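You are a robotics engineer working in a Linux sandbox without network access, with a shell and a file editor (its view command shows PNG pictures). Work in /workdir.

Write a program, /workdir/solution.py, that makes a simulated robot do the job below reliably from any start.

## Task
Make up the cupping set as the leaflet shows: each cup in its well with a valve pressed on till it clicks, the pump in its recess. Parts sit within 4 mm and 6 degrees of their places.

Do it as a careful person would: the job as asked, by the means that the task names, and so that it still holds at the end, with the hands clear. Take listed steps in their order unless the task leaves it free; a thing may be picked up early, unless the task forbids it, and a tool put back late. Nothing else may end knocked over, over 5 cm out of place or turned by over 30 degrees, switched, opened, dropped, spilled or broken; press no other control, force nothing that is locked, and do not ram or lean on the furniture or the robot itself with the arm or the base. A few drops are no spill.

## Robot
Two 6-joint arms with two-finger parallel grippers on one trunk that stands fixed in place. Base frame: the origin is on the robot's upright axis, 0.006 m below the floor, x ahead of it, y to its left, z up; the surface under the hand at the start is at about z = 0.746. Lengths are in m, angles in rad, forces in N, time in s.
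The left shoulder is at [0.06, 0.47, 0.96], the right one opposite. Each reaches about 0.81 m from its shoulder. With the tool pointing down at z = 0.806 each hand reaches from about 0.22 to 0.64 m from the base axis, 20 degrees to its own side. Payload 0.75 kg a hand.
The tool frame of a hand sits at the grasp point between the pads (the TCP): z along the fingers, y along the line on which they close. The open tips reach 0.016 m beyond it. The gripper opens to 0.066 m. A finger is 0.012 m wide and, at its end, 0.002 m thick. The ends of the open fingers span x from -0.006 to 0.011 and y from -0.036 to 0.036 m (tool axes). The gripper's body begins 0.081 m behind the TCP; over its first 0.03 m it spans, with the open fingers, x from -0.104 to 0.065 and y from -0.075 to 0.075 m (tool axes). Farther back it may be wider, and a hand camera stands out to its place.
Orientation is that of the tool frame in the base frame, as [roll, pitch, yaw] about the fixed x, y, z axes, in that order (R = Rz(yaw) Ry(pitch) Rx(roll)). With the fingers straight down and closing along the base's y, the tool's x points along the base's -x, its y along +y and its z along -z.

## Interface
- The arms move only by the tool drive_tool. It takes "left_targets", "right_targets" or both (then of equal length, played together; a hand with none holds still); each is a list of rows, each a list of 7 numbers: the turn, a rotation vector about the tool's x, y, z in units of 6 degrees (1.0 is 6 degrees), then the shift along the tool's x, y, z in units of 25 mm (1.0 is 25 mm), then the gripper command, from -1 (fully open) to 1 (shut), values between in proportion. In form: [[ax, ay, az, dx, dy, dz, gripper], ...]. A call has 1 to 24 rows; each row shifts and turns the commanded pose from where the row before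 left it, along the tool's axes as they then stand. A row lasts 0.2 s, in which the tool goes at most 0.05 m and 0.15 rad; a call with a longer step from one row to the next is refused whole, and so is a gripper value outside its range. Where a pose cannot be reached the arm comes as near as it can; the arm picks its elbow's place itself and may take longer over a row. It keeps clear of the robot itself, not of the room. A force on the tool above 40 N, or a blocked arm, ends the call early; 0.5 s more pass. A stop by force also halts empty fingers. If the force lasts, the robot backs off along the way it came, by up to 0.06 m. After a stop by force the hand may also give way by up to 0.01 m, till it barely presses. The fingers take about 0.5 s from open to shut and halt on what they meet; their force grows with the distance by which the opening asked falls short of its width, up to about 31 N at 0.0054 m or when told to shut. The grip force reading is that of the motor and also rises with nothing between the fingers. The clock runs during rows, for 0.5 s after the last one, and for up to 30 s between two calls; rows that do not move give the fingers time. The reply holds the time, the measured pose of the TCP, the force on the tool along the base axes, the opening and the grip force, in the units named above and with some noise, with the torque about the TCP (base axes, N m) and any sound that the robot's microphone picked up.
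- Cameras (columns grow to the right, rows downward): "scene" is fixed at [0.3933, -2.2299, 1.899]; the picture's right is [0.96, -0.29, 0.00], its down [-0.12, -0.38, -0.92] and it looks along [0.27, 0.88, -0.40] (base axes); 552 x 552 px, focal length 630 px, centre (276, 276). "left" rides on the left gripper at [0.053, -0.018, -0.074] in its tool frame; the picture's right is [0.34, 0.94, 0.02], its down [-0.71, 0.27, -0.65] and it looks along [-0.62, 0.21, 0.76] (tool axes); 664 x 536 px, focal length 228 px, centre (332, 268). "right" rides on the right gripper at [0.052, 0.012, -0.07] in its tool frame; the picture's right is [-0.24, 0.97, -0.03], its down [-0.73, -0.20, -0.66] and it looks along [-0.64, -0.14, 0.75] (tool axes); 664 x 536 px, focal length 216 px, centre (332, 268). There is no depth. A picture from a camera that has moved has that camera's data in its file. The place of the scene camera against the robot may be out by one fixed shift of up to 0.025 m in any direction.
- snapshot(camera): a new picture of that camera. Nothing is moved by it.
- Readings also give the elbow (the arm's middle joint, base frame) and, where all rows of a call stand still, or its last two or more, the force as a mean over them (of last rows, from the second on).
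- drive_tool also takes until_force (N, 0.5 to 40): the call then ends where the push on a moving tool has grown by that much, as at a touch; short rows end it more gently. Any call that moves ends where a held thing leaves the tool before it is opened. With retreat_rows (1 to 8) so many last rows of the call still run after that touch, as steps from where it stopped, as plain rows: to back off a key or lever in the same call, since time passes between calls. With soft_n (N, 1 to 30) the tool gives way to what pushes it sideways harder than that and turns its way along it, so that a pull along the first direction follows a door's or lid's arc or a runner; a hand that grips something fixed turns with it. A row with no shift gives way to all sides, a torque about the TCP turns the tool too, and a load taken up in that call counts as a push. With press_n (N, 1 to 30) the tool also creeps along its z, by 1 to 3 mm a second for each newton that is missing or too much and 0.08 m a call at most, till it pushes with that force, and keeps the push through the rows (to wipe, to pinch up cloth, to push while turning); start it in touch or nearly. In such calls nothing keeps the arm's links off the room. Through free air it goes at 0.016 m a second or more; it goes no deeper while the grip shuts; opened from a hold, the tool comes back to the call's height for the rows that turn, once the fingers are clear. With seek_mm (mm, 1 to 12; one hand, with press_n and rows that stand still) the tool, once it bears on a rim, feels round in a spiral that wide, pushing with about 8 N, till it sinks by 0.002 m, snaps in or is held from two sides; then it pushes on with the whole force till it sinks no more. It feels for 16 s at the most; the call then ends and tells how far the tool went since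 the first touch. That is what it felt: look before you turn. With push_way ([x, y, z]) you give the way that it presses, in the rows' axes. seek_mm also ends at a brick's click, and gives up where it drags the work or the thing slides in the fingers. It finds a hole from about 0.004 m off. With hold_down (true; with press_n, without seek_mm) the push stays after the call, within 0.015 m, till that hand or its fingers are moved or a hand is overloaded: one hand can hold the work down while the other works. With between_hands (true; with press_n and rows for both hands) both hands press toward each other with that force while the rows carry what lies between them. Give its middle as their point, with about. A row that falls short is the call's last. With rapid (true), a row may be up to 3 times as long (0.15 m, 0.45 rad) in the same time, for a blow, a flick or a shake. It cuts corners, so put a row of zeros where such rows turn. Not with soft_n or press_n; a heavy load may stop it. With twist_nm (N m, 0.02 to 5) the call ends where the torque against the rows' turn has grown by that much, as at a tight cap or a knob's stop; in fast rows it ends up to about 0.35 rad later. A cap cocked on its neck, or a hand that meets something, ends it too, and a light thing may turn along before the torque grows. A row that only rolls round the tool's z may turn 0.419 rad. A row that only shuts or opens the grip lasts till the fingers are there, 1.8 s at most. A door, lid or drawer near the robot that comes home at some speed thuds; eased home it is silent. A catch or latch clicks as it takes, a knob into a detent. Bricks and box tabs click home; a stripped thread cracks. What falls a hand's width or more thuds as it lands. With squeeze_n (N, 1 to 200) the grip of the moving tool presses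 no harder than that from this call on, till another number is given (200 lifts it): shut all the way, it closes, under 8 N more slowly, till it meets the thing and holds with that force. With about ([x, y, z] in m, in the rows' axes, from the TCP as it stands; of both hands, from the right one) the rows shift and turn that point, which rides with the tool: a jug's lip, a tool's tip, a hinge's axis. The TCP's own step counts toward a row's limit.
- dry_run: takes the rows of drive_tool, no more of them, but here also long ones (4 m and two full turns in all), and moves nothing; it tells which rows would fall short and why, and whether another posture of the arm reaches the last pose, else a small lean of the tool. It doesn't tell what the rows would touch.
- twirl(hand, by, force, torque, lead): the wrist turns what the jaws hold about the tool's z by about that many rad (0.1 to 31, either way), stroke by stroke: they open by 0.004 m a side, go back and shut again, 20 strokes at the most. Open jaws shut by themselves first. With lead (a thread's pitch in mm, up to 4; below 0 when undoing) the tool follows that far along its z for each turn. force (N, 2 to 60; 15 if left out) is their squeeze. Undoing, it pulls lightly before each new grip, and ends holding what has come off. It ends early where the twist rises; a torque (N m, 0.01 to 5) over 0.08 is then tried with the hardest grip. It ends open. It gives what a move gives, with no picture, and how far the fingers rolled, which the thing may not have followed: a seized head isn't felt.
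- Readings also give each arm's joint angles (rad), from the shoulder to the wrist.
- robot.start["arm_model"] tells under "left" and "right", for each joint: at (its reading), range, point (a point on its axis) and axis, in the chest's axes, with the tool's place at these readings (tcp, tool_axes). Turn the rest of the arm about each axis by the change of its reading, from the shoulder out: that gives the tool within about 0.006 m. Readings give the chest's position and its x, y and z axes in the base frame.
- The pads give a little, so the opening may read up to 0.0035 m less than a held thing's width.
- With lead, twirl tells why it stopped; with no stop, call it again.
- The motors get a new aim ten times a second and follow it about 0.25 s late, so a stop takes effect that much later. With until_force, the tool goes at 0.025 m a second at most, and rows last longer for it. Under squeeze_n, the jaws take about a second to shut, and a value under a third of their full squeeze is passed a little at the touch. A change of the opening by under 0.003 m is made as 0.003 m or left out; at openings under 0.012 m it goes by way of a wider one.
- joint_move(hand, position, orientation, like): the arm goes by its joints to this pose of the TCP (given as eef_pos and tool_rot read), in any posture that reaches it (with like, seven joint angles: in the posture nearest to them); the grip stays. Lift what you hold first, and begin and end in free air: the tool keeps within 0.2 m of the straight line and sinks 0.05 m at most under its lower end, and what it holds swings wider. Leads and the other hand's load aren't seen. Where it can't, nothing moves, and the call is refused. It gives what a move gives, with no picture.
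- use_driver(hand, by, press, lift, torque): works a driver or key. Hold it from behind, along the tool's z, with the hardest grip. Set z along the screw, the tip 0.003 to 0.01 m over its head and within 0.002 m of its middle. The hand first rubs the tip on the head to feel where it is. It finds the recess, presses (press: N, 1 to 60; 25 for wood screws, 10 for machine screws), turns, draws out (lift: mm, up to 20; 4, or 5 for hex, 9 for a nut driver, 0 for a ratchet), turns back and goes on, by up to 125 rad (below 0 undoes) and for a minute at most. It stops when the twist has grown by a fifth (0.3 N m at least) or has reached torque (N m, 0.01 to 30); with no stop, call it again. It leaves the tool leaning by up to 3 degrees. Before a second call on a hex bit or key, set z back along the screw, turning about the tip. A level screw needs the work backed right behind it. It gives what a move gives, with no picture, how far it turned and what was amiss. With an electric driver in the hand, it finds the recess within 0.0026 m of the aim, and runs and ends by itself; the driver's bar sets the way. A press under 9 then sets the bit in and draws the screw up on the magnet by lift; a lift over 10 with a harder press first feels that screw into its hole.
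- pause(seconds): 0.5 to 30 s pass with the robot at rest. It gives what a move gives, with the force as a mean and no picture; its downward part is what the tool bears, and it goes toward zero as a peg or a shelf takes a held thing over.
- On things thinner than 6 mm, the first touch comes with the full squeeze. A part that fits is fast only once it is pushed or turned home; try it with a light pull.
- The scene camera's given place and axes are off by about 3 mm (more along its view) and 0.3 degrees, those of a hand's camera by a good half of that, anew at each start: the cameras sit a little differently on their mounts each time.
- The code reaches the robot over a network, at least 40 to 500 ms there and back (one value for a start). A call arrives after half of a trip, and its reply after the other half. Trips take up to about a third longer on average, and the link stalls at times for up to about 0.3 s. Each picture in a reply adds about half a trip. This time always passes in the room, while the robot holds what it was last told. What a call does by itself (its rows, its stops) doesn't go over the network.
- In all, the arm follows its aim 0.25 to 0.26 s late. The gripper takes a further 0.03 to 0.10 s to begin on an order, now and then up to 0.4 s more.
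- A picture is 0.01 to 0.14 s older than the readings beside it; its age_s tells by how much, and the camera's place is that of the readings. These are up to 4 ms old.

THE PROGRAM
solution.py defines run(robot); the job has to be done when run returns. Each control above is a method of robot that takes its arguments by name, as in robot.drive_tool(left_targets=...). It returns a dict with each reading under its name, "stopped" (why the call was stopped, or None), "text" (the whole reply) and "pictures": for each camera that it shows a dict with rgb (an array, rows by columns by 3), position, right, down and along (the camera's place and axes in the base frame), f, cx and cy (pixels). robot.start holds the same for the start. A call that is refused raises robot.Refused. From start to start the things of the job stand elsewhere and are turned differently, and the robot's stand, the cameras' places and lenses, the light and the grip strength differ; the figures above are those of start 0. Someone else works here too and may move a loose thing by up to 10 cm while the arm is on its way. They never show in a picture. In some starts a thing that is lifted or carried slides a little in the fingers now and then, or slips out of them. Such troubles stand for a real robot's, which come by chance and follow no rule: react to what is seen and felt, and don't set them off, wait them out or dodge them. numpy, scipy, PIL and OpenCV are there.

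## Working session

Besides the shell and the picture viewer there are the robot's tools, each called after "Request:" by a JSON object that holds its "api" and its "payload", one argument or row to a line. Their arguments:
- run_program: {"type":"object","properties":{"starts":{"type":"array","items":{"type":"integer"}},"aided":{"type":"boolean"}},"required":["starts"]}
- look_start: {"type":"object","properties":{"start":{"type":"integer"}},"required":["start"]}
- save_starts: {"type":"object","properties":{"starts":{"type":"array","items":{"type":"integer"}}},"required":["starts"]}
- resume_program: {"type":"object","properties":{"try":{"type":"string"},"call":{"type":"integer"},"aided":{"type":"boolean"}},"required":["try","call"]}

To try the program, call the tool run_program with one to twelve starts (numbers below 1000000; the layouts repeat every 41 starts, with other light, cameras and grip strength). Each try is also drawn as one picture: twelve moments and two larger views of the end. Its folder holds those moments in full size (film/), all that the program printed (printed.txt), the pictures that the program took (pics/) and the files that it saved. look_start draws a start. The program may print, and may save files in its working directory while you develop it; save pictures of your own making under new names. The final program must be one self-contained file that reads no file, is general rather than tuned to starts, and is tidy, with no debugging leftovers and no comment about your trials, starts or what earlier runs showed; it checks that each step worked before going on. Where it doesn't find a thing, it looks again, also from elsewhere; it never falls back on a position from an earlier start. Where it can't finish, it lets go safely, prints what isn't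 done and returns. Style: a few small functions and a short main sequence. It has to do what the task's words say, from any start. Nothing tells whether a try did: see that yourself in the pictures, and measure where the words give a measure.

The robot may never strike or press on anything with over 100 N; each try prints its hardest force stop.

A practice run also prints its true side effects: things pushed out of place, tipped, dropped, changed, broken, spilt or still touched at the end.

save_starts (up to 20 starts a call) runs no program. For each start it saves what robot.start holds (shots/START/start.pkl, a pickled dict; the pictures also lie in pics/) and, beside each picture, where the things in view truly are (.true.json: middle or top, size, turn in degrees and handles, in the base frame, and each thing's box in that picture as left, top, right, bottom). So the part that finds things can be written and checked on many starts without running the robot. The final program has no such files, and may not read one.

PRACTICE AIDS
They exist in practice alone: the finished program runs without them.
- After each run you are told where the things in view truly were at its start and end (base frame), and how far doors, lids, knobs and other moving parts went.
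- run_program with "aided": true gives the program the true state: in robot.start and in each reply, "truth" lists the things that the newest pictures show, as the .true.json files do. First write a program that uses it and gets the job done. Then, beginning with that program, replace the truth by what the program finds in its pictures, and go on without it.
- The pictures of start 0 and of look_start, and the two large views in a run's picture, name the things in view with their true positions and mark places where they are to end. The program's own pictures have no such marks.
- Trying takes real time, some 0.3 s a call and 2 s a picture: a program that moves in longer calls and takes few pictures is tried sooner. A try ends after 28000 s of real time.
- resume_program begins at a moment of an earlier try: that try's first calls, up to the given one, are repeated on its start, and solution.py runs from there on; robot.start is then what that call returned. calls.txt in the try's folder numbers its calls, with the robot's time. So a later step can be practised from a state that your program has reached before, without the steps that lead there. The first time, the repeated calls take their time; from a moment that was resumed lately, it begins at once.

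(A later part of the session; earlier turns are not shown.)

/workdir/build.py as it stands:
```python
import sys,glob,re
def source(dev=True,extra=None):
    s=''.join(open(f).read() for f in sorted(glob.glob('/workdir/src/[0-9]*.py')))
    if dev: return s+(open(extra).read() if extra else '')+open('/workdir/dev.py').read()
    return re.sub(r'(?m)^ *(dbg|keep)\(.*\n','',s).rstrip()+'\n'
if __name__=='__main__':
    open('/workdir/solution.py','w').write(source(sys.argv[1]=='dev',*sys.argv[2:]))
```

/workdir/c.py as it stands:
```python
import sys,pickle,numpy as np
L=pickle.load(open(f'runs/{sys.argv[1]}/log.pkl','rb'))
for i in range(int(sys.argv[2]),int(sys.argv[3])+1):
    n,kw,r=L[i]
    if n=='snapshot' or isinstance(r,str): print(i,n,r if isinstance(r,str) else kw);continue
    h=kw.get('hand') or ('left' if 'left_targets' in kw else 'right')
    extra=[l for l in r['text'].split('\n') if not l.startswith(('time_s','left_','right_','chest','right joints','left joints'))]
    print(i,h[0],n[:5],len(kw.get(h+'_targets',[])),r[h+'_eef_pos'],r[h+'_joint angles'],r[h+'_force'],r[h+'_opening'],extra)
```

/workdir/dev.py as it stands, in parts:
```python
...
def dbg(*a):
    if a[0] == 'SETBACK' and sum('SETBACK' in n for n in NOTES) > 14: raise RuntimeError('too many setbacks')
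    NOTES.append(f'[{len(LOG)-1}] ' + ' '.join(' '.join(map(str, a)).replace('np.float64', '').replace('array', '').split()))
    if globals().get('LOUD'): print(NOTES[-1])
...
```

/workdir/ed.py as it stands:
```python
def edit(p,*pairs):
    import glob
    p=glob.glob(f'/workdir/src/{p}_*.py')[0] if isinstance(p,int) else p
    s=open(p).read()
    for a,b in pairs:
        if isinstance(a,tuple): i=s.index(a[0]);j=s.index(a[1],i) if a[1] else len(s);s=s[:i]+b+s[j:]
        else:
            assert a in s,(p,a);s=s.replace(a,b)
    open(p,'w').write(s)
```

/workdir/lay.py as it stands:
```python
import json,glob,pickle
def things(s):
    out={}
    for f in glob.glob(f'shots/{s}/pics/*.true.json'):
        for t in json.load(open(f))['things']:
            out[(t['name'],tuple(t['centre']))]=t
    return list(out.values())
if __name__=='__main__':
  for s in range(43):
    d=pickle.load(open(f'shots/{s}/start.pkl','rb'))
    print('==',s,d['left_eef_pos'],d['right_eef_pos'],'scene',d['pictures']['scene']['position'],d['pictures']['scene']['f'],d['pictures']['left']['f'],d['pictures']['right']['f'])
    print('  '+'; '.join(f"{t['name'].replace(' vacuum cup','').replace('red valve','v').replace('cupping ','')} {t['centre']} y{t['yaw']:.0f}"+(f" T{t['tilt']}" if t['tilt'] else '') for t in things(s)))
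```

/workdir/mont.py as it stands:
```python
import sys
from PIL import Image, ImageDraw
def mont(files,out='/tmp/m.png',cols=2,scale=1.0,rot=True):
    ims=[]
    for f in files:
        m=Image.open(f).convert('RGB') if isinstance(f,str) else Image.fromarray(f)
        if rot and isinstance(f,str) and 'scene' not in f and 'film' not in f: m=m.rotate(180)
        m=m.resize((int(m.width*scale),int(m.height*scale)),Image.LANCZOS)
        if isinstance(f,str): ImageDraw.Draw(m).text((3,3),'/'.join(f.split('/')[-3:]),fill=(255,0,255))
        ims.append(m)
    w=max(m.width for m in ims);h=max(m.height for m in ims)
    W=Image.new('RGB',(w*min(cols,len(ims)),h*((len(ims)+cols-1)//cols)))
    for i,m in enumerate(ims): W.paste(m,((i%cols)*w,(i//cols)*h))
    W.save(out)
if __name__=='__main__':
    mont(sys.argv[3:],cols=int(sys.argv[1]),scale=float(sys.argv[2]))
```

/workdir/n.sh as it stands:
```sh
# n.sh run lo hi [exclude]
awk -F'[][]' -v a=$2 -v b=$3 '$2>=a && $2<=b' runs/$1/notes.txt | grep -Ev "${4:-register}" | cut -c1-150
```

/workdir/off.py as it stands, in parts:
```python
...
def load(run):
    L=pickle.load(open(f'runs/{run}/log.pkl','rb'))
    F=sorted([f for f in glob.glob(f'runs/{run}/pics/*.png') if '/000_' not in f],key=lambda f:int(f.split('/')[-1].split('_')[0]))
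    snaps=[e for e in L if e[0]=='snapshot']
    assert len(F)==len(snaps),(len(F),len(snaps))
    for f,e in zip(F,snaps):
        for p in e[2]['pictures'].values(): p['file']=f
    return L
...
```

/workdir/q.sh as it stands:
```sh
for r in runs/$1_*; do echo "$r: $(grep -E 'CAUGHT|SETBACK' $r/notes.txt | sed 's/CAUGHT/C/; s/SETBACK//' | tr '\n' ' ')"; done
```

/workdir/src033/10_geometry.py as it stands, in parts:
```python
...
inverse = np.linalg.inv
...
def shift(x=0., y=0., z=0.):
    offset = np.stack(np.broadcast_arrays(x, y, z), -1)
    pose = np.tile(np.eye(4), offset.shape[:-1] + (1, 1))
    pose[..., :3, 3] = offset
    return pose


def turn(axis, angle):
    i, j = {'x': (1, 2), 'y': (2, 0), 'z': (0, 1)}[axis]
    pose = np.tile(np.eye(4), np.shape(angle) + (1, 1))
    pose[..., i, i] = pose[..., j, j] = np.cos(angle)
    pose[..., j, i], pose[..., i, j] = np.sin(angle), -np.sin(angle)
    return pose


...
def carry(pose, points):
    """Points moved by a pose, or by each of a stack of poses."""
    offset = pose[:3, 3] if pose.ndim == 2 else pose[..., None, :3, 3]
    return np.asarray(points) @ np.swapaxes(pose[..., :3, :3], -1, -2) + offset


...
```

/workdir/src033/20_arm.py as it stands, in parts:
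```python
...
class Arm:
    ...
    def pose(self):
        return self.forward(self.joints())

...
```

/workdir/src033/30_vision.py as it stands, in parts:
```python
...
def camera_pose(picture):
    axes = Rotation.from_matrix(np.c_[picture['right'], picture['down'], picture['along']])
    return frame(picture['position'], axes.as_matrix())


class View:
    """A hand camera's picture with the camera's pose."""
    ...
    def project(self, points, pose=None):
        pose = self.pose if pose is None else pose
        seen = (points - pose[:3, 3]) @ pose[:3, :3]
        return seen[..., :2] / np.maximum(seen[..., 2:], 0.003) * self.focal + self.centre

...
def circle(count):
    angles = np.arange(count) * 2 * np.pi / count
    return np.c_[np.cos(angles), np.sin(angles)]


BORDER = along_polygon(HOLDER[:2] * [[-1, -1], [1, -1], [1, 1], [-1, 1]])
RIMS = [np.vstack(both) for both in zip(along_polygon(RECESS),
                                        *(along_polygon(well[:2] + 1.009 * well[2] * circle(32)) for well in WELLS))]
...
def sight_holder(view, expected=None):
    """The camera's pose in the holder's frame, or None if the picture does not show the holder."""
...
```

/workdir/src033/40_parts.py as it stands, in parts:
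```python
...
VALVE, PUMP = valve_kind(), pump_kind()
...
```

Request:
{"api": "run_program", "payload": {
  "starts": [1011,1013,1014,1017,1018,1019,1020,1021],
  "aided": true
}}

```text
start 1011: the program ran to its end; ended at 1242 s after 568 calls; force stops 0; side effects: none; picture: runs/033_start1011/film.png
truly, at the start (base frame, m): cupping holder middle [0.432, -0.003, 0.746], turned -82.0 degrees; broad vacuum cup middle [0.431, 0.255, 0.776], turned -103.0 degrees; large vacuum cup middle [0.316, 0.316, 0.776], turned -82.0 degrees; medium vacuum cup middle [0.207, 0.388, 0.757], turned 75.0 degrees; small vacuum cup middle [0.328, 0.233, 0.776], turned -82.0 degrees; slim vacuum cup middle [0.299, 0.385, 0.776], turned 148.0 degrees; hand pump middle [0.494, -0.308, 0.759], turned -74.0 degrees; red valve middle [0.4, -0.378, 0.752], turned 155.0 degrees; red valve middle [0.403, -0.262, 0.755], turned 99.0 degrees; red valve middle [0.397, -0.322, 0.752], turned 37.0 degrees; red valve middle [0.436, -0.459, 0.743], turned -62.0 degrees; vacuum cup board middle [0.36, 0.32, 0.739], turned -82.0 degrees; valve board middle [0.458, -0.302, 0.739], turned -81.0 degrees; cupping set leaflet middle [0.7, 0.085, 0.868], turned -93.0 degrees
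truly, at the end (base frame, m): cupping holder middle [0.435, -0.001, 0.746], turned -82.0 degrees; broad vacuum cup middle [0.46, 0.117, 0.775], turned -115.0 degrees; large vacuum cup middle [0.468, 0.048, 0.775], turned -127.0 degrees; medium vacuum cup middle [0.476, -0.013, 0.775], turned -63.0 degrees; small vacuum cup middle [0.485, -0.071, 0.775], turned 99.0 degrees; slim vacuum cup middle [0.492, -0.122, 0.775], turned 56.0 degrees; hand pump middle [0.392, -0.009, 0.758], turned -83.0 degrees; red valve middle [0.46, 0.117, 0.809], turned 94.0 degrees; red valve middle [0.476, -0.013, 0.809], turned 146.0 degrees; red valve middle [0.468, 0.048, 0.809], turned -139.0 degrees; red valve middle [0.485, -0.071, 0.809], turned -142.0 degrees; red valve middle [0.492, -0.122, 0.809], turned -42.0 degrees; vacuum cup board middle [0.36, 0.32, 0.739], turned -82.0 degrees; valve board middle [0.458, -0.302, 0.739], turned -81.0 degrees
The set is made up.
cpu 184 calls 569

start 1013: the program ran to its end; ended at 1600 s after 799 calls; force stops 0; side effects: none; picture: runs/033_start1013/film.png
truly, at the start (base frame, m): cupping holder middle [0.528, 0.178, 0.758], turned -77.0 degrees; broad vacuum cup middle [0.513, 0.446, 0.789], turned -26.0 degrees; large vacuum cup middle [0.415, 0.466, 0.789], turned -81.0 degrees; medium vacuum cup middle [0.473, 0.531, 0.789], turned -71.0 degrees; small vacuum cup middle [0.428, 0.383, 0.789], turned -81.0 degrees; slim vacuum cup middle [0.375, 0.557, 0.789], turned -45.0 degrees; hand pump middle [0.629, -0.215, 0.771], turned 159.0 degrees; red valve middle [0.534, -0.006, 0.758], turned 98.0 degrees; red valve middle [0.517, -0.19, 0.765], turned -169.0 degrees; red valve middle [0.593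, -0.232, 0.765], turned -60.0 degrees; vacuum cup board middle [0.46, 0.471, 0.752], turned -81.0 degrees
truly, at the end (base frame, m): cupping holder middle [0.529, 0.178, 0.758], turned -77.0 degrees; broad vacuum cup middle [0.544, 0.299, 0.788], turned -42.0 degrees; large vacuum cup middle [0.558, 0.231, 0.788], turned -106.0 degrees; medium vacuum cup middle [0.573, 0.171, 0.788], turned -111.0 degrees; small vacuum cup middle [0.586, 0.113, 0.788], turned 118.0 degrees; slim vacuum cup middle [0.596, 0.063, 0.788], turned 48.0 degrees; hand pump middle [0.487, 0.168, 0.77], turned -77.0 degrees; red valve middle [0.544, 0.299, 0.822], turned 63.0 degrees; red valve middle [0.558, 0.231, 0.822], turned 150.0 degrees; red valve middle [0.573, 0.171, 0.822], turned -154.0 degrees; red valve middle [0.586, 0.113, 0.822], turned 166.0 degrees; vacuum cup board middle [0.46, 0.471, 0.752], turned -81.0 degrees
Setback: the valve slipped out of the fingers.
Setback: the valve is not where it was expected.
Setback: the valve on the large cup does not go in.
The set is made up.
cpu 198 calls 800

start 1014: the program ran to its end; ended at 1331 s after 627 calls; force stops 0; side effects: none; picture: runs/033_start1014/film.png
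truly, at the start (base frame, m): cupping holder middle [0.543, 0.112, 0.741], turned -80.0 degrees; broad vacuum cup middle [0.507, 0.412, 0.771], turned -26.0 degrees; large vacuum cup middle [0.436, 0.425, 0.771], turned 138.0 degrees; medium vacuum cup middle [0.476, 0.509, 0.771], turned -90.0 degrees; small vacuum cup middle [0.516, 0.316, 0.771], turned 49.0 degrees; slim vacuum cup middle [0.398, 0.494, 0.771], turned 115.0 degrees; hand pump middle [0.61, -0.168, 0.754], turned 107.0 degrees; red valve middle [0.503, -0.126, 0.75], turned 99.0 degrees; red valve middle [0.51, -0.173, 0.75], turned 99.0 degrees; red valve middle [0.518, -0.236, 0.748], turned 64.0 degrees; red valve middle [0.572, -0.281, 0.748], turned -12.0 degrees; red valve middle [0.578, -0.333, 0.748], turned -87.0 degrees; vacuum cup board middle [0.462, 0.408, 0.735], turned -81.0 degrees; valve board middle [0.565, -0.213, 0.735], turned -81.0 degrees
truly, at the end (base frame, m): cupping holder middle [0.543, 0.112, 0.741], turned -80.0 degrees; broad vacuum cup middle [0.562, 0.233, 0.77], turned -43.0 degrees; large vacuum cup middle [0.577, 0.163, 0.77], turned 113.0 degrees; medium vacuum cup middle [0.585, 0.101, 0.77], turned 10.0 degrees; small vacuum cup middle [0.596, 0.044, 0.77], turned 158.0 degrees; slim vacuum cup middle [0.602, -0.006, 0.77], turned -164.0 degrees; hand pump middle [0.5, 0.104, 0.753], turned -81.0 degrees; red valve middle [0.596, 0.044, 0.804], turned 124.0 degrees; red valve middle [0.602, -0.006, 0.804], turned 16.0 degrees; red valve middle [0.562, 0.233, 0.804], turned 166.0 degrees; red valve middle [0.577, 0.163, 0.804], turned 103.0 degrees; red valve middle [0.585, 0.101, 0.804], turned 130.0 degrees; vacuum cup board middle [0.462, 0.408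, 0.735], turned -81.0 degrees
The set is made up.
cpu 189 calls 628

start 1017: the program ran to its end; ended at 1251 s after 560 calls; force stops 0; side effects: none; picture: runs/033_start1017/film.png
truly, at the start (base frame, m): cupping holder middle [0.45, 0.014, 0.744], turned -86.0 degrees; broad vacuum cup middle [0.457, 0.325, 0.774], turned 156.0 degrees; large vacuum cup middle [0.347, 0.343, 0.774], turned -91.0 degrees; medium vacuum cup middle [0.456, 0.4, 0.774], turned 32.0 degrees; small vacuum cup middle [0.422, 0.223, 0.774], turned 55.0 degrees; slim vacuum cup middle [0.347, 0.419, 0.774], turned 132.0 degrees; hand pump middle [0.521, -0.252, 0.755], turned 180.0 degrees; red valve middle [0.325, -0.389, 0.741], turned 119.0 degrees; red valve middle [0.437, -0.199, 0.751], turned 24.0 degrees; red valve middle [0.387, -0.287, 0.753], turned 19.0 degrees; red valve middle [0.372, -0.329, 0.751], turned 29.0 degrees; red valve middle [0.456, -0.347, 0.751], turned -173.0 degrees; vacuum cup board middle [0.392, 0.341, 0.738], turned -91.0 degrees; valve board middle [0.426, -0.288, 0.738], turned -87.0 degrees
truly, at the end (base frame, m): cupping holder middle [0.452, 0.015, 0.744], turned -86.0 degrees; broad vacuum cup middle [0.485, 0.133, 0.773], turned 137.0 degrees; large vacuum cup middle [0.489, 0.064, 0.773], turned -109.0 degrees; medium vacuum cup middle [0.493, -0.001, 0.773], turned 140.0 degrees; small vacuum cup middle [0.499, -0.058, 0.773], turned -145.0 degrees; slim vacuum cup middle [0.503, -0.109, 0.773], turned 56.0 degrees; hand pump middle [0.408, 0.01, 0.756], turned -86.0 degrees; red valve middle [0.499, -0.058, 0.807], turned -151.0 degrees; red valve middle [0.489, 0.064, 0.807], turned -150.0 degrees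; red valve middle [0.493, -0.001, 0.807], turned 157.0 degrees; red valve middle [0.503, -0.109, 0.807], turned -155.0 degrees; red valve middle [0.485, 0.133, 0.807], turned 157.0 degrees; vacuum cup board middle [0.392, 0.341, 0.738], turned -91.0 degrees; valve board middle [0.426, -0.288, 0.738], turned -87.0 degrees
The set is made up.
cpu 173 calls 561

start 1018: the program ran to its end; ended at 1473 s after 656 calls; force stops 0; side effects: none; picture: runs/033_start1018/film.png
truly, at the start (base frame, m): cupping holder middle [0.405, 0.079, 0.757], turned -85.0 degrees; broad vacuum cup middle [0.394, 0.357, 0.787], turned -73.0 degrees; large vacuum cup middle [0.31, 0.396, 0.787], turned -85.0 degrees; medium vacuum cup middle [0.388, 0.475, 0.787], turned 8.0 degrees; small vacuum cup middle [0.317, 0.313, 0.787], turned -85.0 degrees; slim vacuum cup middle [0.298, 0.474, 0.787], turned 60.0 degrees; hand pump middle [0.413, -0.262, 0.77], turned 88.0 degrees; red valve middle [0.366, -0.133, 0.766], turned 87.0 degrees; red valve middle [0.34, -0.232, 0.764], turned 165.0 degrees; red valve middle [0.359, -0.307, 0.764], turned -108.0 degrees; red valve middle [0.361, -0.363, 0.755], turned -100.0 degrees; valve board middle [0.409, -0.232, 0.751], turned -93.0 degrees; vacuum cup board middle [0.355, 0.398, 0.751], turned -85.0 degrees; cupping set leaflet middle [0.701, 0.131, 0.879], turned -77.0 degrees
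truly, at the end (base frame, m): cupping holder middle [0.404, 0.08, 0.757], turned -85.0 degrees; broad vacuum cup middle [0.435, 0.199, 0.786], turned -90.0 degrees; large vacuum cup middle [0.441, 0.128, 0.786], turned -111.0 degrees; medium vacuum cup middle [0.447, 0.066, 0.786], turned -39.0 degrees; small vacuum cup middle [0.451, 0.007, 0.786], turned -101.0 degrees; slim vacuum cup middle [0.456, -0.043, 0.786], turned 137.0 degrees; hand pump middle [0.361, 0.076, 0.769], turned -85.0 degrees; red valve middle [0.451, 0.007, 0.821], turned 91.0 degrees; red valve middle [0.456, -0.043, 0.821], turned -146.0 degrees; red valve middle [0.447, 0.066, 0.821], turned 118.0 degrees; red valve middle [0.441, 0.128, 0.821], turned 122.0 degrees; red valve middle [0.435, 0.199, 0.821], turned -137.0 degrees; vacuum cup board middle [0.355, 0.398, 0.751], turned -85.0 degrees; valve board middle [0.409, -0.232, 0.751], turned -93.0 degrees
Setback: the left arm fell short of its aim.
Setback: the slim cup is not where it was expected.
The set is made up.
cpu 206 calls 657

start 1019: the program ran to its end; ended at 1546 s after 708 calls; force stops 0; side effects: none; picture: runs/033_start1019/film.png
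truly, at the start (base frame, m): cupping holder middle [0.57, -0.071, 0.75], turned -103.0 degrees; broad vacuum cup middle [0.68, 0.191, 0.781], turned 117.0 degrees; large vacuum cup middle [0.582, 0.256, 0.781], turned -95.0 degrees; medium vacuum cup middle [0.66, 0.298, 0.781], turned 52.0 degrees; small vacuum cup middle [0.562, 0.395, 0.772], turned -14.0 degrees; slim vacuum cup middle [0.601, 0.326, 0.781], turned 134.0 degrees; hand pump middle [0.523, -0.506, 0.763], turned 72.0 degrees; red valve middle [0.497, -0.335, 0.757], turned -48.0 degrees; red valve middle [0.352, -0.409, 0.748], turned 126.0 degrees; red valve middle [0.427, -0.453, 0.757], turned -38.0 degrees; red valve middle [0.339, -0.381, 0.748], turned 162.0 degrees; red valve middle [0.386, -0.491, 0.748], turned -88.0 degrees; valve board middle [0.479, -0.369, 0.744], turned -102.0 degrees; vacuum cup board middle [0.627, 0.25, 0.744], turned -95.0 degrees
truly, at the end (base frame, m): cupping holder middle [0.574, -0.071, 0.75], turned -102.0 degrees; broad vacuum cup middle [0.638, 0.032, 0.78], turned 78.0 degrees; large vacuum cup middle [0.623, -0.035, 0.78], turned -141.0 degrees; medium vacuum cup middle [0.608, -0.097, 0.78], turned 2.0 degrees; small vacuum cup middle [0.597, -0.153, 0.78], turned -76.0 degrees; slim vacuum cup middle [0.585, -0.203, 0.78], turned 73.0 degrees; hand pump middle [0.53, -0.062, 0.762], turned -103.0 degrees; red valve middle [0.638, 0.032, 0.814], turned -46.0 degrees; red valve middle [0.608, -0.097, 0.814], turned 39.0 degrees; red valve middle [0.623, -0.035, 0.814], turned -170.0 degrees; red valve middle [0.585, -0.203, 0.814], turned -172.0 degrees; red valve middle [0.597, -0.153, 0.814], turned 108.0 degrees; valve board middle [0.479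, -0.369, 0.744], turned -102.0 degrees
Setback: the right arm stalled.
Setback: the valve is not where it was expected.
The set is made up.
cpu 218 calls 709

start 1020: the program ran to its end; ended at 1403 s after 629 calls; force stops 0; side effects: none; picture: runs/033_start1020/film.png
truly, at the start (base frame, m): cupping holder middle [0.465, -0.08, 0.746], turned -104.0 degrees; broad vacuum cup middle [0.48, 0.285, 0.776], turned -102.0 degrees; large vacuum cup middle [0.536, 0.164, 0.776], turned -104.0 degrees; medium vacuum cup middle [0.582, 0.251, 0.776], turned 124.0 degrees; small vacuum cup middle [0.475, 0.164, 0.776], turned -105.0 degrees; slim vacuum cup middle [0.531, 0.309, 0.776], turned -121.0 degrees; hand pump middle [0.38, -0.517, 0.757], turned -69.0 degrees; red valve middle [0.394, -0.36, 0.752], turned -97.0 degrees; red valve middle [0.313, -0.256, 0.743], turned 75.0 degrees; red valve middle [0.453, -0.31, 0.752], turned -53.0 degrees; red valve middle [0.33, -0.383, 0.752], turned -69.0 degrees; red valve middle [0.307, -0.441, 0.755], turned 22.0 degrees; valve board middle [0.371, -0.374, 0.739], turned -104.0 degrees
truly, at the end (base frame, m): cupping holder middle [0.465, -0.08, 0.746], turned -104.0 degrees; broad vacuum cup middle [0.532, 0.022, 0.775], turned -143.0 degrees; large vacuum cup middle [0.516, -0.046, 0.775], turned -146.0 degrees; medium vacuum cup middle [0.501, -0.107, 0.775], turned 66.0 degrees; small vacuum cup middle [0.487, -0.163, 0.775], turned -150.0 degrees; slim vacuum cup middle [0.472, -0.213, 0.775], turned 171.0 degrees; hand pump middle [0.422, -0.07, 0.758], turned -105.0 degrees; red valve middle [0.487, -0.163, 0.809], turned -160.0 degrees; red valve middle [0.472,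 -0.213, 0.809], turned -138.0 degrees; red valve middle [0.501, -0.107, 0.809], turned -129.0 degrees; red valve middle [0.516, -0.046, 0.809], turned 126.0 degrees; red valve middle [0.532, 0.022, 0.809], turned -177.0 degrees; valve board middle [0.371, -0.374, 0.739], turned -104.0 degrees; vacuum cup board middle [0.54, 0.231, 0.739], turned -105.0 degrees
The set is made up.
cpu 184 calls 630

start 1021: the program ran to its end; ended at 1372 s after 624 calls; force stops 0; side effects: none; picture: runs/033_start1021/film.png
truly, at the start (base frame, m): cupping holder middle [0.443, 0.062, 0.755], turned -94.0 degrees; broad vacuum cup middle [0.508, 0.316, 0.785], turned 148.0 degrees; large vacuum cup middle [0.416, 0.38, 0.785], turned -92.0 degrees; medium vacuum cup middle [0.515, 0.392, 0.785], turned -22.0 degrees; small vacuum cup middle [0.413, 0.296, 0.785], turned -92.0 degrees; slim vacuum cup middle [0.439, 0.449, 0.785], turned 139.0 degrees; hand pump middle [0.415, -0.258, 0.768], turned -95.0 degrees; red valve middle [0.42, -0.373, 0.761], turned -162.0 degrees; red valve middle [0.451, -0.11, 0.752], turned 100.0 degrees; red valve middle [0.361, -0.382, 0.752], turned -94.0 degrees; red valve middle [0.343, -0.27, 0.761], turned 66.0 degrees; red valve middle [0.35, -0.328, 0.761], turned -154.0 degrees; valve board middle [0.385, -0.254, 0.748], turned -95.0 degrees; vacuum cup board middle [0.461, 0.377, 0.748], turned -92.0 degrees
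truly, at the end (base frame, m): cupping holder middle [0.443, 0.062, 0.755], turned -94.0 degrees; broad vacuum cup middle [0.49, 0.173, 0.784], turned 134.0 degrees; large vacuum cup middle [0.487, 0.104, 0.784], turned -116.0 degrees; medium vacuum cup middle [0.481, 0.041, 0.784], turned -58.0 degrees; small vacuum cup middle [0.479, -0.016, 0.784], turned 26.0 degrees; slim vacuum cup middle [0.475, -0.067, 0.784], turned 63.0 degrees; hand pump middle [0.4, 0.065, 0.767], turned -94.0 degrees; red valve middle [0.481, 0.041, 0.818], turned 150.0 degrees; red valve middle [0.49, 0.173, 0.818], turned -52.0 degrees; red valve middle [0.487, 0.104, 0.818], turned 88.0 degrees; red valve middle [0.479, -0.016, 0.818], turned -166.0 degrees; red valve middle [0.475, -0.067, 0.818], turned -143.0 degrees; vacuum cup board middle [0.461, 0.377, 0.748], turned -92.0 degrees; valve board middle [0.385, -0.254, 0.748], turned -95.0 degrees
The set is made up.
cpu 168 calls 625
```

```bash
cd /workdir && bash q.sh 033 | cut -c1-330; cat > t67.py <<'E'
# holder's place in the pictures of a try without log: RUN lo hi x y z yaw
import off,glob,sys,json,os
from off import *
from PIL import Image
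x,y,z,yaw=map(float,sys.argv[4:8]);H=shift(x,y,z+.011)@turn('z',np.radians(yaw))
for f in sorted(glob.glob(f'runs/{sys.argv[1]}/pics/*.png')):
    if 'scene' in f or not int(sys.argv[2])<=int(os.path.basename(f)[:3])<=int(sys.argv[3]): continue
    j=json.load(open(f[:-3]+'json'))
    v=View.__new__(View);v.image=cv2.GaussianBlur(np.array(Image.open(f).convert('RGB'),np.float32),(0,0),.7)
    v.pose=camera_pose(j);v.focal=j['f'];v.centre=np.array([j['cx'],j['cy']])-.5;v.lowest=0
    v.open=1-cv2.dilate(np.uint8((v.image.max(2)<45)&(np.ptp(v.image,axis=2)<20)),np.ones((5,5))).astype(np.float32)
    s=sight_holder(v,H);P=None if s is None else v.pose@inverse(s)
    print(os.path.basename(f),(v.pose[:3,3]*1000).round(),None if s is None else ((P[:3,3]*1000).round(),np.degrees(np.arctan2(P[1,0],P[0,0])).round()))
E
python3 t67.py 032_start1011 34 102 .432 -.003 .746 -82 | sed 's/np.float64//;s/array//'; sed -n 46,86p runs/032_start1011/calls.txt | awk '{printf "%s:%s:%s ",$1,$2,substr($4,1,1)}'; ls runs/032_start1011/film
```

```text
runs/033_start1011: [148] C 
runs/033_start1013: [153] C [158] C [165] C [177] C [183] C [188] C [354]  the valve slipped out of the fingers [461]  the valve is not where it was expected [585] C [591] C [596] C [601] C [606] C [611] C [616] C [622] C [628] C [636] C [637]  the valve on the large cup does not go in 
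runs/033_start1014: [91] C [138] C [543] C 
runs/033_start1017: 
runs/033_start1018: [107] C [113] C [125] C [129]  the left arm fell short of its aim [149]  the slim cup is not where it was expected 
runs/033_start1019: [181] C [242] C [349]  the right arm stalled [390]  the valve is not where it was expected 
runs/033_start1020: [184] C 
runs/033_start1021: [606] C 
034_right.png [ 400. -188.  996.] (([433.,   7., 769.]), (-86.0))
037_right.png [247. -30. 995.] (([421.,  -2., 751.]), (-85.0))
040_right.png [ 423. -287. 1026.] None
044_right.png [ 455. -404. 1018.] (([452.,  10., 780.]), (-86.0))
048_left.png [338. 426. 998.] (([444.,  -3., 762.]), (-81.0))
052_left.png [ 325.  276. 1020.] None
055_left.png [209. 432. 930.] (([444.,  -0., 759.]), (-81.0))
057_left.png [199. 382. 937.] None
060_left.png [219. 366. 899.] None
079_left.png [312. 122. 925.] (([434.,  -6., 761.]), (-81.0))
082_left.png [195.  77. 926.] (([430.,  -9., 764.]), (-81.0))
085_left.png [250. 144. 818.] None
097_right.png [ 369. -209.  955.] None
098_left.png [467.  -2. 900.] None
099_right.png [ 369. -209.  955.] None
102_right.png [ 306. -158. 1011.] None
46:120.6:s 47:122.4:d 48:124.7:d 49:126.5:d 50:128.8:d 51:132.1:d 52:134.5:d 53:136.2:d 54:140.1:d 55:141.7:d 56:143.4:d 57:145.1:d 58:146.6:d 59:148.8:d 60:157.2:d 61:157.3:s 62:163.2:d 63:164.7:d 64:164.8:s 65:173.8:d 66:174.0:s 67:176.3:d 68:178.0:d 69:180.3:d 70:182.2:d 71:184.4:d 72:188.4:d 73:190.9:d 74:195.3:d 75:199.4:d 76:199.5:s 77:199.9:s 78:200.2:s 79:202.2:d 80:204.8:d 81:205.0:s 82:209.3:d 83:209.5:s 84:214.9:d 85:217.4:d 86:217.5:s 00_0s.png
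01_46s.png
02_96s.png
03_157s.png
04_234s.png
05_339s.png
06_475s.png
07_661s.png
08_908s.png
09_1066s.png
10_1257s.png
11_1441s.png
```

```bash
cd /workdir && cat > t68.py <<'E'
import json
from off import *
from PIL import Image
ims=[]
for n in ('082_left','085_left'):
    f=f'runs/032_start1011/pics/{n}.png';j=json.load(open(f[:-3]+'json'));im=np.array(Image.open(f).convert('RGB'))
    v=View.__new__(View);v.pose=camera_pose(j);v.focal=j['f'];v.centre=np.array([j['cx'],j['cy']])-.5
    for H,c in ((shift(.432,-.003,.757)@turn('z',np.radians(-82)),(0,0,255)),(shift(.466,.042,.757)@turn('z',np.radians(-80)),(255,0,255))):
        for p in v.project(carry(H,np.vstack([BORDER[0],RIMS[0][:100]]))):
            if abs(p).max()<2000: cv2.circle(im,tuple(p.round().astype(int).tolist()),1,c,-1)
    ims.append(im[:380])
Image.fromarray(np.hstack(ims)).save('/tmp/m.png')
E
python3 t68.py; bash n.sh 033_start1013 578 637 | grep -E "above|lowered|held|cup" | cut -c1-150 | head -36
```

```text
[579] cup [(0.66), (0.71)] [ 0.1 0.8 -0.2] | true [0, 0, 0] T0
[579] held [(0.72), (0.76)] 0.74 0.82 [ 0. -0.4 1.4] [-4.7 0.5 -0.2] TURNED | true [0, 0, 0] T0
[582] cup [(0.71), (0.61)] [-0.7 0.5 -0.1] | true [0, 0, 0] T0
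[582] held [(0.8), (0.64)] 0.86 0.92 [-0.1 0.4 -0.7] [-2.4 0. -0.1] | true [1, 0, 0] T4
[584] above [-0.5 0.7 10.8] [-0.44, 0.56, 2.05, -0.01, -0.61, -0.03]
[585] lowered False [ 1.6 -2. 9.5] [-2.9 1.5 5.5]
[588] cup [(0.71), (0.66)] [-1.3 -0.2 -0.2] | true [-1, 1, 0] T0
[588] held [(0.78), (0.6)] 0.85 0.9 [ 0.2 -0.3 -0.4] [-4.3 -0.6 -0.2] | true [0, 1, -1] T4
[590] above [ 0.1 0.4 11. ] [-0.44, 0.56, 2.06, 0.0, -0.62, -0.03]
[591] lowered False [ 2.5 -0.9 9.1] [-2.4 1. 5.1]
[594] cup [(0.68), (0.64)] [-0.4 -1.1 -0.2] | true [0, 0, 0] T0
[594] held [(0.94), (0.63)] 0.85 0.92 [1.8 0. 0.5] [-7.5 0.8 -0.6] TURNED | true [1, 0, 0] T4
[595] above [-0.3 -0. 11.4] [-0.45, 0.52, 2.01, 0.01, -0.42, -0.09]
[596] lowered False [ 2.4 -1.4 10.7] [-4. 1.7 6.4]
[599] cup [(0.67), (0.64)] [-0.6 -0.5 0.1] | true [0, 1, 0] T0
[599] held [(0.81), (0.59)] 0.81 0.84 [ 0.4 -0.6 0.4] [ 1.3 -0.9 -0. ] | true [1, 1, 0] T11
[600] above [-0.6 0.8 10.4] [-0.44, 0.52, 2.02, 0.01, -0.42, -0.09]
[601] lowered False [ 2.7 -0.7 10.6] [-3.6 1. 6.1]
[604] cup [(0.69), (0.61)] [-0.8 -0.5 -0.1] | true [-1, 1, 0] T0
[604] held [(0.85), (0.49)] 0.79 0.82 [ 0.2 -0. -0.1] [ 1.2 -0.8 0. ] | true [1, 0, 0] T11
[605] above [ 0.3 -1. 12.2] [-0.45, 0.52, 2.02, 0.01, -0.42, -0.09]
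[606] lowered False [ 2.2 -0.5 10.5] [-2.1 0.9 7.7]
[609] cup [(0.73), (0.63)] [-0.5 -0.6 0. ] | true [0, 1, 0] T0
[609] held [(0.86), (0.61)] 0.85 0.86 [ 0.1 -0.3 -0.1] [ 0.4 -0.2 0. ] | true [2, 0, 0] T11
[610] above [-0.9 -0.1 11.8] [-0.45, 0.52, 2.02, -0.01, -0.42, -0.08]
[611] lowered False [ 2.8 -2.4 10.8] [-3.4 1.2 5.9]
[614] cup [(0.67), (0.66)] [-0.6 -0.5 0.1] | true [0, 1, 0] T0
[614] held [(0.85), (0.65)] 0.85 0.87 [-0.1 0.6 0.4] [ 1.8 -0.4 0. ] | true [2, 0, 1] T10
[615] above [ 0.5 0.8 12.3] [-0.44, 0.52, 2.03, 0.02, -0.43, -0.1]
[616] lowered False [ 4.3 0.4 10.8] [-3.4 2. 4.4]
[619] cup [(0.72), (0.6)] [-0.8 -0.3 -0. ] | true [-1, 1, 0] T0
[619] held [(0.84), (0.66)] 0.87 0.87 [-0.1 0. -0.1] [ 1.3 -0.8 0. ] | true [1, 0, 0] T11
[621] above [ 0.1 0.3 11.7] [-0.45, 0.52, 2.02, 0.01, -0.42, -0.09]
[622] lowered False [ 3. -1.8 10.9] [-2.8 1.9 6.1]
[625] cup [(0.73), (0.66)] [-0.5 -1. -0. ] | true [0, 1, 0] T0
[625] held [(0.84), (0.61)] 0.84 0.88 [ 0.1 -0.3 0.2] [ 7.1 -1.1 -0.3] | true [2, 0, 0] T11
```

View /tmp/m.png

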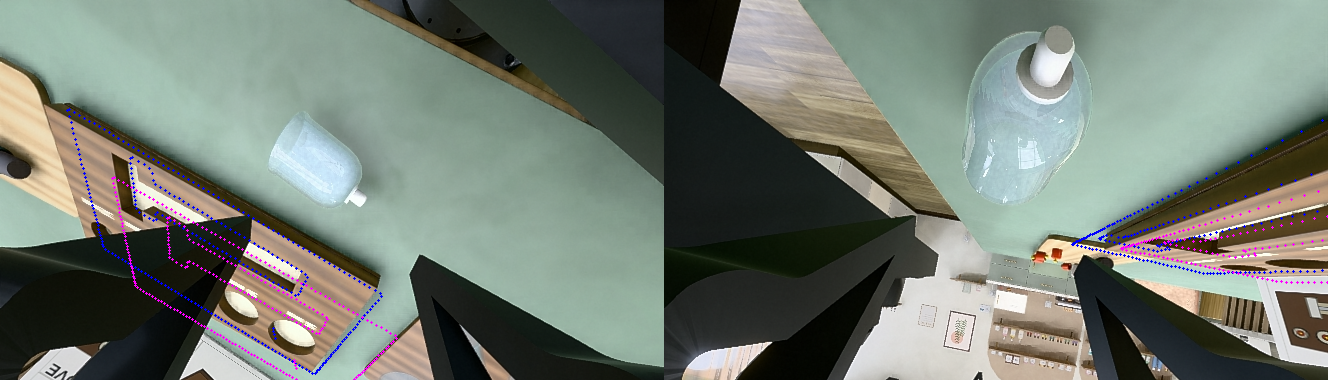

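```bash
cd /workdir && cat > t69.py <<'E'
import re,glob,numpy as np
rows=[]
for f in sorted(glob.glob('runs/02[3-9]*/notes.txt')+glob.glob('runs/03*/notes.txt')):
    prev=None
    for l in open(f):
        if 'PLAN' in l: prev=None;k='valve' if 'valve' in l else 'pump' if 'pump' in l else 'cup'
        m=re.search(r'held \[.*?\] ([\d.-]+) ([\d.-]+) \[(.*?)\] \[(.*?)\] ?(TURNED)? \| true .* T(\d+)',l)
        if not m or k!='valve': continue
        T=int(m.group(6))
        if prev: rows.append((*prev,T,f[5:-10]))
        prev=(round(float(m.group(2))-float(m.group(1)),2),float(m.group(1)),round(float(np.linalg.norm(np.array(m.group(4).split(),float)))),T) if m.group(5) else None
print('gain unturned swing Tbefore Tafter')
for r in sorted(rows): print(*r)
E
python3 t69.py
```

```text
gain unturned swing Tbefore Tafter
0.06 0.71 4 1 3 027_start222
0.06 0.73 23 1 24 024_start62
0.06 0.76 3 0 3 023_start26
0.06 0.76 5 1 5 023_start32
0.06 0.76 5 10 5 028_start228
0.06 0.77 5 0 6 025_start201
0.06 0.78 3 1 4 033_start1019
0.06 0.79 3 1 3 033_start1019
0.06 0.81 2 0 2 025_start202
0.06 0.83 3 0 3 030_start283
0.06 0.83 6 0 7 025_start202
0.06 0.84 2 0 2 030_start239
0.06 0.84 6 1 6 028_start228
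0.06 0.84 6 1 6 029_start216
0.06 0.88 4 1 3 025_start205
0.07 0.68 1 0 2 028_start231
0.07 0.69 11 1 10 028_start228
0.07 0.7 2 1 3 028_start227
0.07 0.7 3 0 3 030_start238
0.07 0.7 3 0 4 028_start231
0.07 0.7 6 0 6 025_start205
0.07 0.72 13 1 13 027_start228
0.07 0.74 4 1 5 026_start217
0.07 0.74 5 1 5 024_start38
0.07 0.74 5 1 5 033_start1019
0.07 0.75 4 1 3 024_start36
0.07 0.75 5 0 4 027_start218
0.07 0.75 6 1 6 028_start230
0.07 0.76 4 1 5 023_start30
0.07 0.76 5 0 5 026_start214
0.07 0.77 3 1 4 033_start1014
0.07 0.8 3 1 2 026_start212
0.07 0.8 4 0 4 030_start237
0.07 0.8 5 1 6 033_start1014
0.07 0.81 6 0 5 023_start18
0.07 0.81 11 3 8 023_start14
0.07 0.82 4 1 4 023_start14
0.07 0.82 6 13 7 027_start87
0.07 0.85 4 0 4 023_start19
0.07 0.85 8 4 11 033_start1013
0.07 0.89 4 1 4 025_start208
0.08 0.7 7 1 7 024_start40
0.08 0.71 4 1 4 027_start225
0.08 0.73 6 0 6 029_start236
0.08 0.74 5 0 4 033_start1013
0.08 0.74 5 1 5 023_start11
0.08 0.76 3 1 3 024_start109
0.08 0.81 2 5 4 027_start222
0.08 0.82 4 1 5 024_start146
0.09 0.63 5 1 5 028_start234
0.09 0.68 5 3 2 024_start146
0.09 0.69 14 1 15 027_start225
0.09 0.72 1 0 1 033_start1014
0.09 0.75 3 0 3 024_start38
0.09 0.75 5 1 5 033_start1018
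0.09 0.77 3 0 3 029_start223
0.09 0.79 2 1 2 027_start218
0.09 0.81 6 1 6 033_start1017
0.1 0.66 7 1 7 028_start230
0.1 0.74 3 1 4 029_start216
0.1 0.76 4 0 4 033_start1019
0.1 0.76 12 0 4 024_start62
0.11 0.67 10 15 4 027_start225
0.11 0.74 5 0 4 024_start146
0.11 0.78 7 2 5 028_start233
0.11 0.79 6 1 6 033_start1017
0.11 0.8 6 0 6 026_start215
0.11 0.8 7 0 6 030_start239
0.11 0.86 26 24 3 024_start62
0.13 0.65 3 1 4 027_start218
0.13 0.68 7 1 7 028_start234
0.13 0.69 4 0 4 024_start109
0.13 0.7 4 1 4 029_start268
0.13 0.77 7 1 7 028_start230
0.14 0.66 2 2 5 026_start212
0.14 0.69 2 1 2 026_start212
0.14 0.73 5 1 5 030_start237
0.15 0.67 3 1 0 028_start234
0.16 0.51 4 179 177 027_start226
0.17 0.65 5 1 5 024_start40
0.27 0.57 13 13 1 024_start87
```

```bash
cd /workdir && for k in cup pump; do echo $k; sed "s/k!='valve'/k!='$k'/" t69.py > t70.py; python3 t70.py | awk 'NR>1{printf "%s %s %s %s>%s; ",$1,$2,$3,$4,$5}'; echo; done
```

```text
cup
0.06 0.86 2 2>1; 0.07 0.73 3 0>3; 0.07 0.77 3 1>3; 0.07 0.81 1 1>1; 0.07 0.82 3 1>3; 0.08 0.66 5 0>5; 0.08 0.75 2 1>0; 0.09 0.77 5 4>1; 0.09 0.79 3 1>4; 0.09 0.79 8 5>2; 0.11 0.77 3 4>1; 0.13 0.73 2 2>1; 0.13 0.8 1 0>2; 0.28 0.63 8 10>5; 0.32 0.48 4 1>3; 0.48 0.39 2 0>2; 
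pump
0.06 0.77 1 1>3; 0.07 0.76 1 4>5; 0.07 0.77 2 5>4; 0.07 0.78 2 4>4; 0.07 0.82 0 1>2; 0.08 0.77 3 5>4; 0.09 0.74 3 3>1; 0.1 0.68 3 44>45; 0.1 0.78 1 1>1; 0.14 0.71 1 1>0; 0.19 0.45 4 45>45; 0.2 0.62 2 2>2; 0.25 0.54 4 46>45; 0.25 0.61 3 45>45; 0.26 0.53 4 45>46; 0.29 0.5 5 45>45; 0.37 0.42 8 44>44; 
```

```bash
cd /workdir && cat > e_.py <<'E'
from ed import edit
edit(80,
('''    score, pose = turned if turned[0] > max(unturned[0] + 0.06, 0.55) else unturned
''','''    doubt = 0.18 if kind is VALVE else 0.06    # the fingers hide much of a valve
    score, pose = turned if turned[0] > max(unturned[0] + doubt, 0.55) else unturned
'''))
E
python3 e_.py; bash n.sh 033_start1018 92 165 | grep -v -E "register|sinks|CAUGHT|CONFIRM" | cut -c1-150; python3 c.py 033_start1018 126 131 | cut -c1-170; echo; bash n.sh 033_start1019 335 395 | grep -v -E "register|sinks|CAUGHT|CONFIRM" | cut -c1-150
```

```text
[96] route right False [309, 194]
[100] held [(0.81), (0.94)] 0.85 0.85 [-0.3 0.2 0.9] [ 1. -1.2 -0. ] | true [4, 5, 1] T0
[104] held [(0.84), (0.72)] 0.8 0.78 [ 0.1 -0.1 0.1] [ 2.1 -1.9 -0.1] | true [5, 4, 0] T0
[105] above [ 0. 0.1 16.4] [-0.89, 1.02, 0.79, -0.08, 0.97, 0.21]
[107] lowered False [ 1.2 -0.9 4.2] [-5.9 7.8 1.7]
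[110] held [(0.75), (0.57)] 0.79 0.81 [ 0.9 -1.2 -0.1] [ 1.8 -2.9 -0.1] | true [4, 4, -1] T1
[112] above [-0.3 0.6 16. ] [-0.88, 1.02, 0.81, -0.08, 0.97, 0.23]
[113] lowered False [ 1.6 -1.4 12.7] [-3.5 3.2 4.1]
[116] held [(0.96), (0.79)] 0.63 0.91 [ 1.1 -2.8 -0.6] [-3.7 7.6 -0.6] TURNED | true [5, 4, -1] T10
[120] held [(0.93), (0.99)] 0.95 0.96 [-0.2 0.1 0.2] [-0.3 -0.1 -0. ] | true [5, 3, 0] T5
[124] above [ 3.3 -5.4 47.9] [-0.91, 1.23, 0.26, -0.0, 1.38, 0.05]
[125] lowered False [-2. -0.2 14.3] [-1. 2.3 -0.8]
[128] held [(0.96), (0.91)] 0.95 0.94 [ 0. -0.1 0. ] [-0.5 0.1 -0. ] | true [5, 4, 0] T3
[129] SETBACK the left arm fell short of its aim
[134] route right False [192, 311]
[135] route left True [171, 151, 130, 130, 90]
[141] set down [-0.4 0.3 1.3] [1.3 0.8 6.1]
[143] route left False [97, 117, 143]
[147] route left False [143, 143]
[149] refine slim cup 0.48 0.46 [-4.6 1.8 1. ] [0.21, -0.14, 0.97] | true [5, 0, 1] T0
[149] SETBACK the slim cup is not where it was expected
[153] route left False [144, 139]
[156] route left False [139, 138]
[159] refine medium cup 0.91 0.93 [-0.6 -0.1 0.1] [0.01, 0.0, 1.0] | true [-1, 5, 0] T0
[159] refine medium cup 0.91 0.92 [-0.4 -0.1 0. ] [0.01, 0.0, 1.0] | true [-1, 5, 0] T0
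[159] PLAN the medium cup 0.04 left final 0.044 tilts [7, 7] [389.6 480.4 791.5] [451.6 67. 790.8]
[159] route left False [139, 96]
[161] refine medium cup 0.89 0.88 [-0.6 -0.3 -0.2] [0.01, 0.01, 1.0] | true [-2, 5, 0] T0
[163] at pick [ 0. 0.1 -0. ] [0.6 0. 1.7]
[164] shut 0.0425 0.044 12.6
[165] route left True [89, 132, 131, 84, 82]
126 l drive 5 [0.4554, -0.0489, 0.8163] [0.916, 1.216, 0.0, 0.351, 0.01, 1.319, -0.035] [0.7, -1.4, -2.1] 0.0306 []
127 snapshot {'camera': 'left'}
128 snapshot {'camera': 'right'}
129 l drive 10 [0.4598, -0.0509, 0.8446] [0.913, 1.206, 0.0, 0.281, 0.012, 1.37, -0.035] [2.4, -3.0, -1.2] 0.0306 []
130 l drive 9 [0.4636, -0.0548, 0.9333] [0.913, 1.052, 0.0, 0.318, 0.01, 1.37, -0.035] [3.8, -5.0, -1.1] 0.0306 []
131 l joint 0 [0.463, -0.054, 0.9213] [0.913, 1.068, 0.0, 0.319, 0.01, 1.372, -0.035] [0.9, -1.4, 1.0] 0.0306 []

[336] cup [(0.79), (0.7)] [0.5 0.4 0.6] | true [0, 1, 2] T0
[336] held [(0.94), (0.92)] 0.96 0.97 [-0.7 -0.2 0.3] [ 2. 1.2 -0. ] | true [0, 0, 1] T1
[339] above [-0. 0.9 11.7] [0.72, 1.18, 0.64, -0.0, 0.35, 0.01]
[341] lowered True [-0.3 -1. 0. ] [-5.8 -5. 2. ]
[343] cup [(0.47), (0.6)] [0. 0.2 1. ] | true [-1, 1, 2] T0
[343] held [(0.93), (0.96)] 0.95 0.96 [-0.3 0.2 -0.1] [ 2. 1.1 -0.1] | true [0, 0, 1] T1
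[343] offset [1.5 0.6]
[349] SETBACK the right arm stalled
[354] route left False [156, 316]
[355] route right True [90, 83, 75, 61]
[360] set down [-0.1 0.6 -0.1] [-1.4 -0.7 2.6]
[362] route right False [62, 94]
[364] route right False [95, 100]
[367] refine valve 0.93 0.94 [-0.4 -1.4 -2.5] [-0.75, -0.66, -0.0] | true [0, -1, 1] T90
[367] refine valve 0.94 0.94 [0. 0. 0.] [-0.75, -0.66, -0.0] | true [0, -1, 0] T90
[367] PLAN the valve on the broad cup 1.91 right relay 0.017 tilts [6, 6] [ 500.1 -333. 768.3] [441.2 -16. 760.4]
[367] route right False [99, 78]
[369] refine valve 0.94 0.94 [-0. 0.3 0.3] [-0.75, -0.66, -0.03] | true [0, 0, 0] T90
[374] at pick [-0.7 -0.6 -1.2] [-3.5 -1.1 0.5]
[375] shut 0.016 0.017 32.8
[376] route right True [74, 70, 65]
[380] set down [-0.2 -1.4 -0.7] [0.6 1.4 0.6]
[382] route right False [51, 162, 316]
[384] route left False [316, 249, 92]
[387] route left False [90, 83]
[390] refine valve 0.01 0.01 [-15.6 5.1 0.1] [0.81, -0.59, 0.0] | true [54, 79, 1] T90
[390] SETBACK the valve is not where it was expected
[395] route left False [111, 259, 316]
```

```bash
cd /workdir && python3 build.py dev && python3 -c "import solution" && cp -r src src034
```

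```text
(no output)
```

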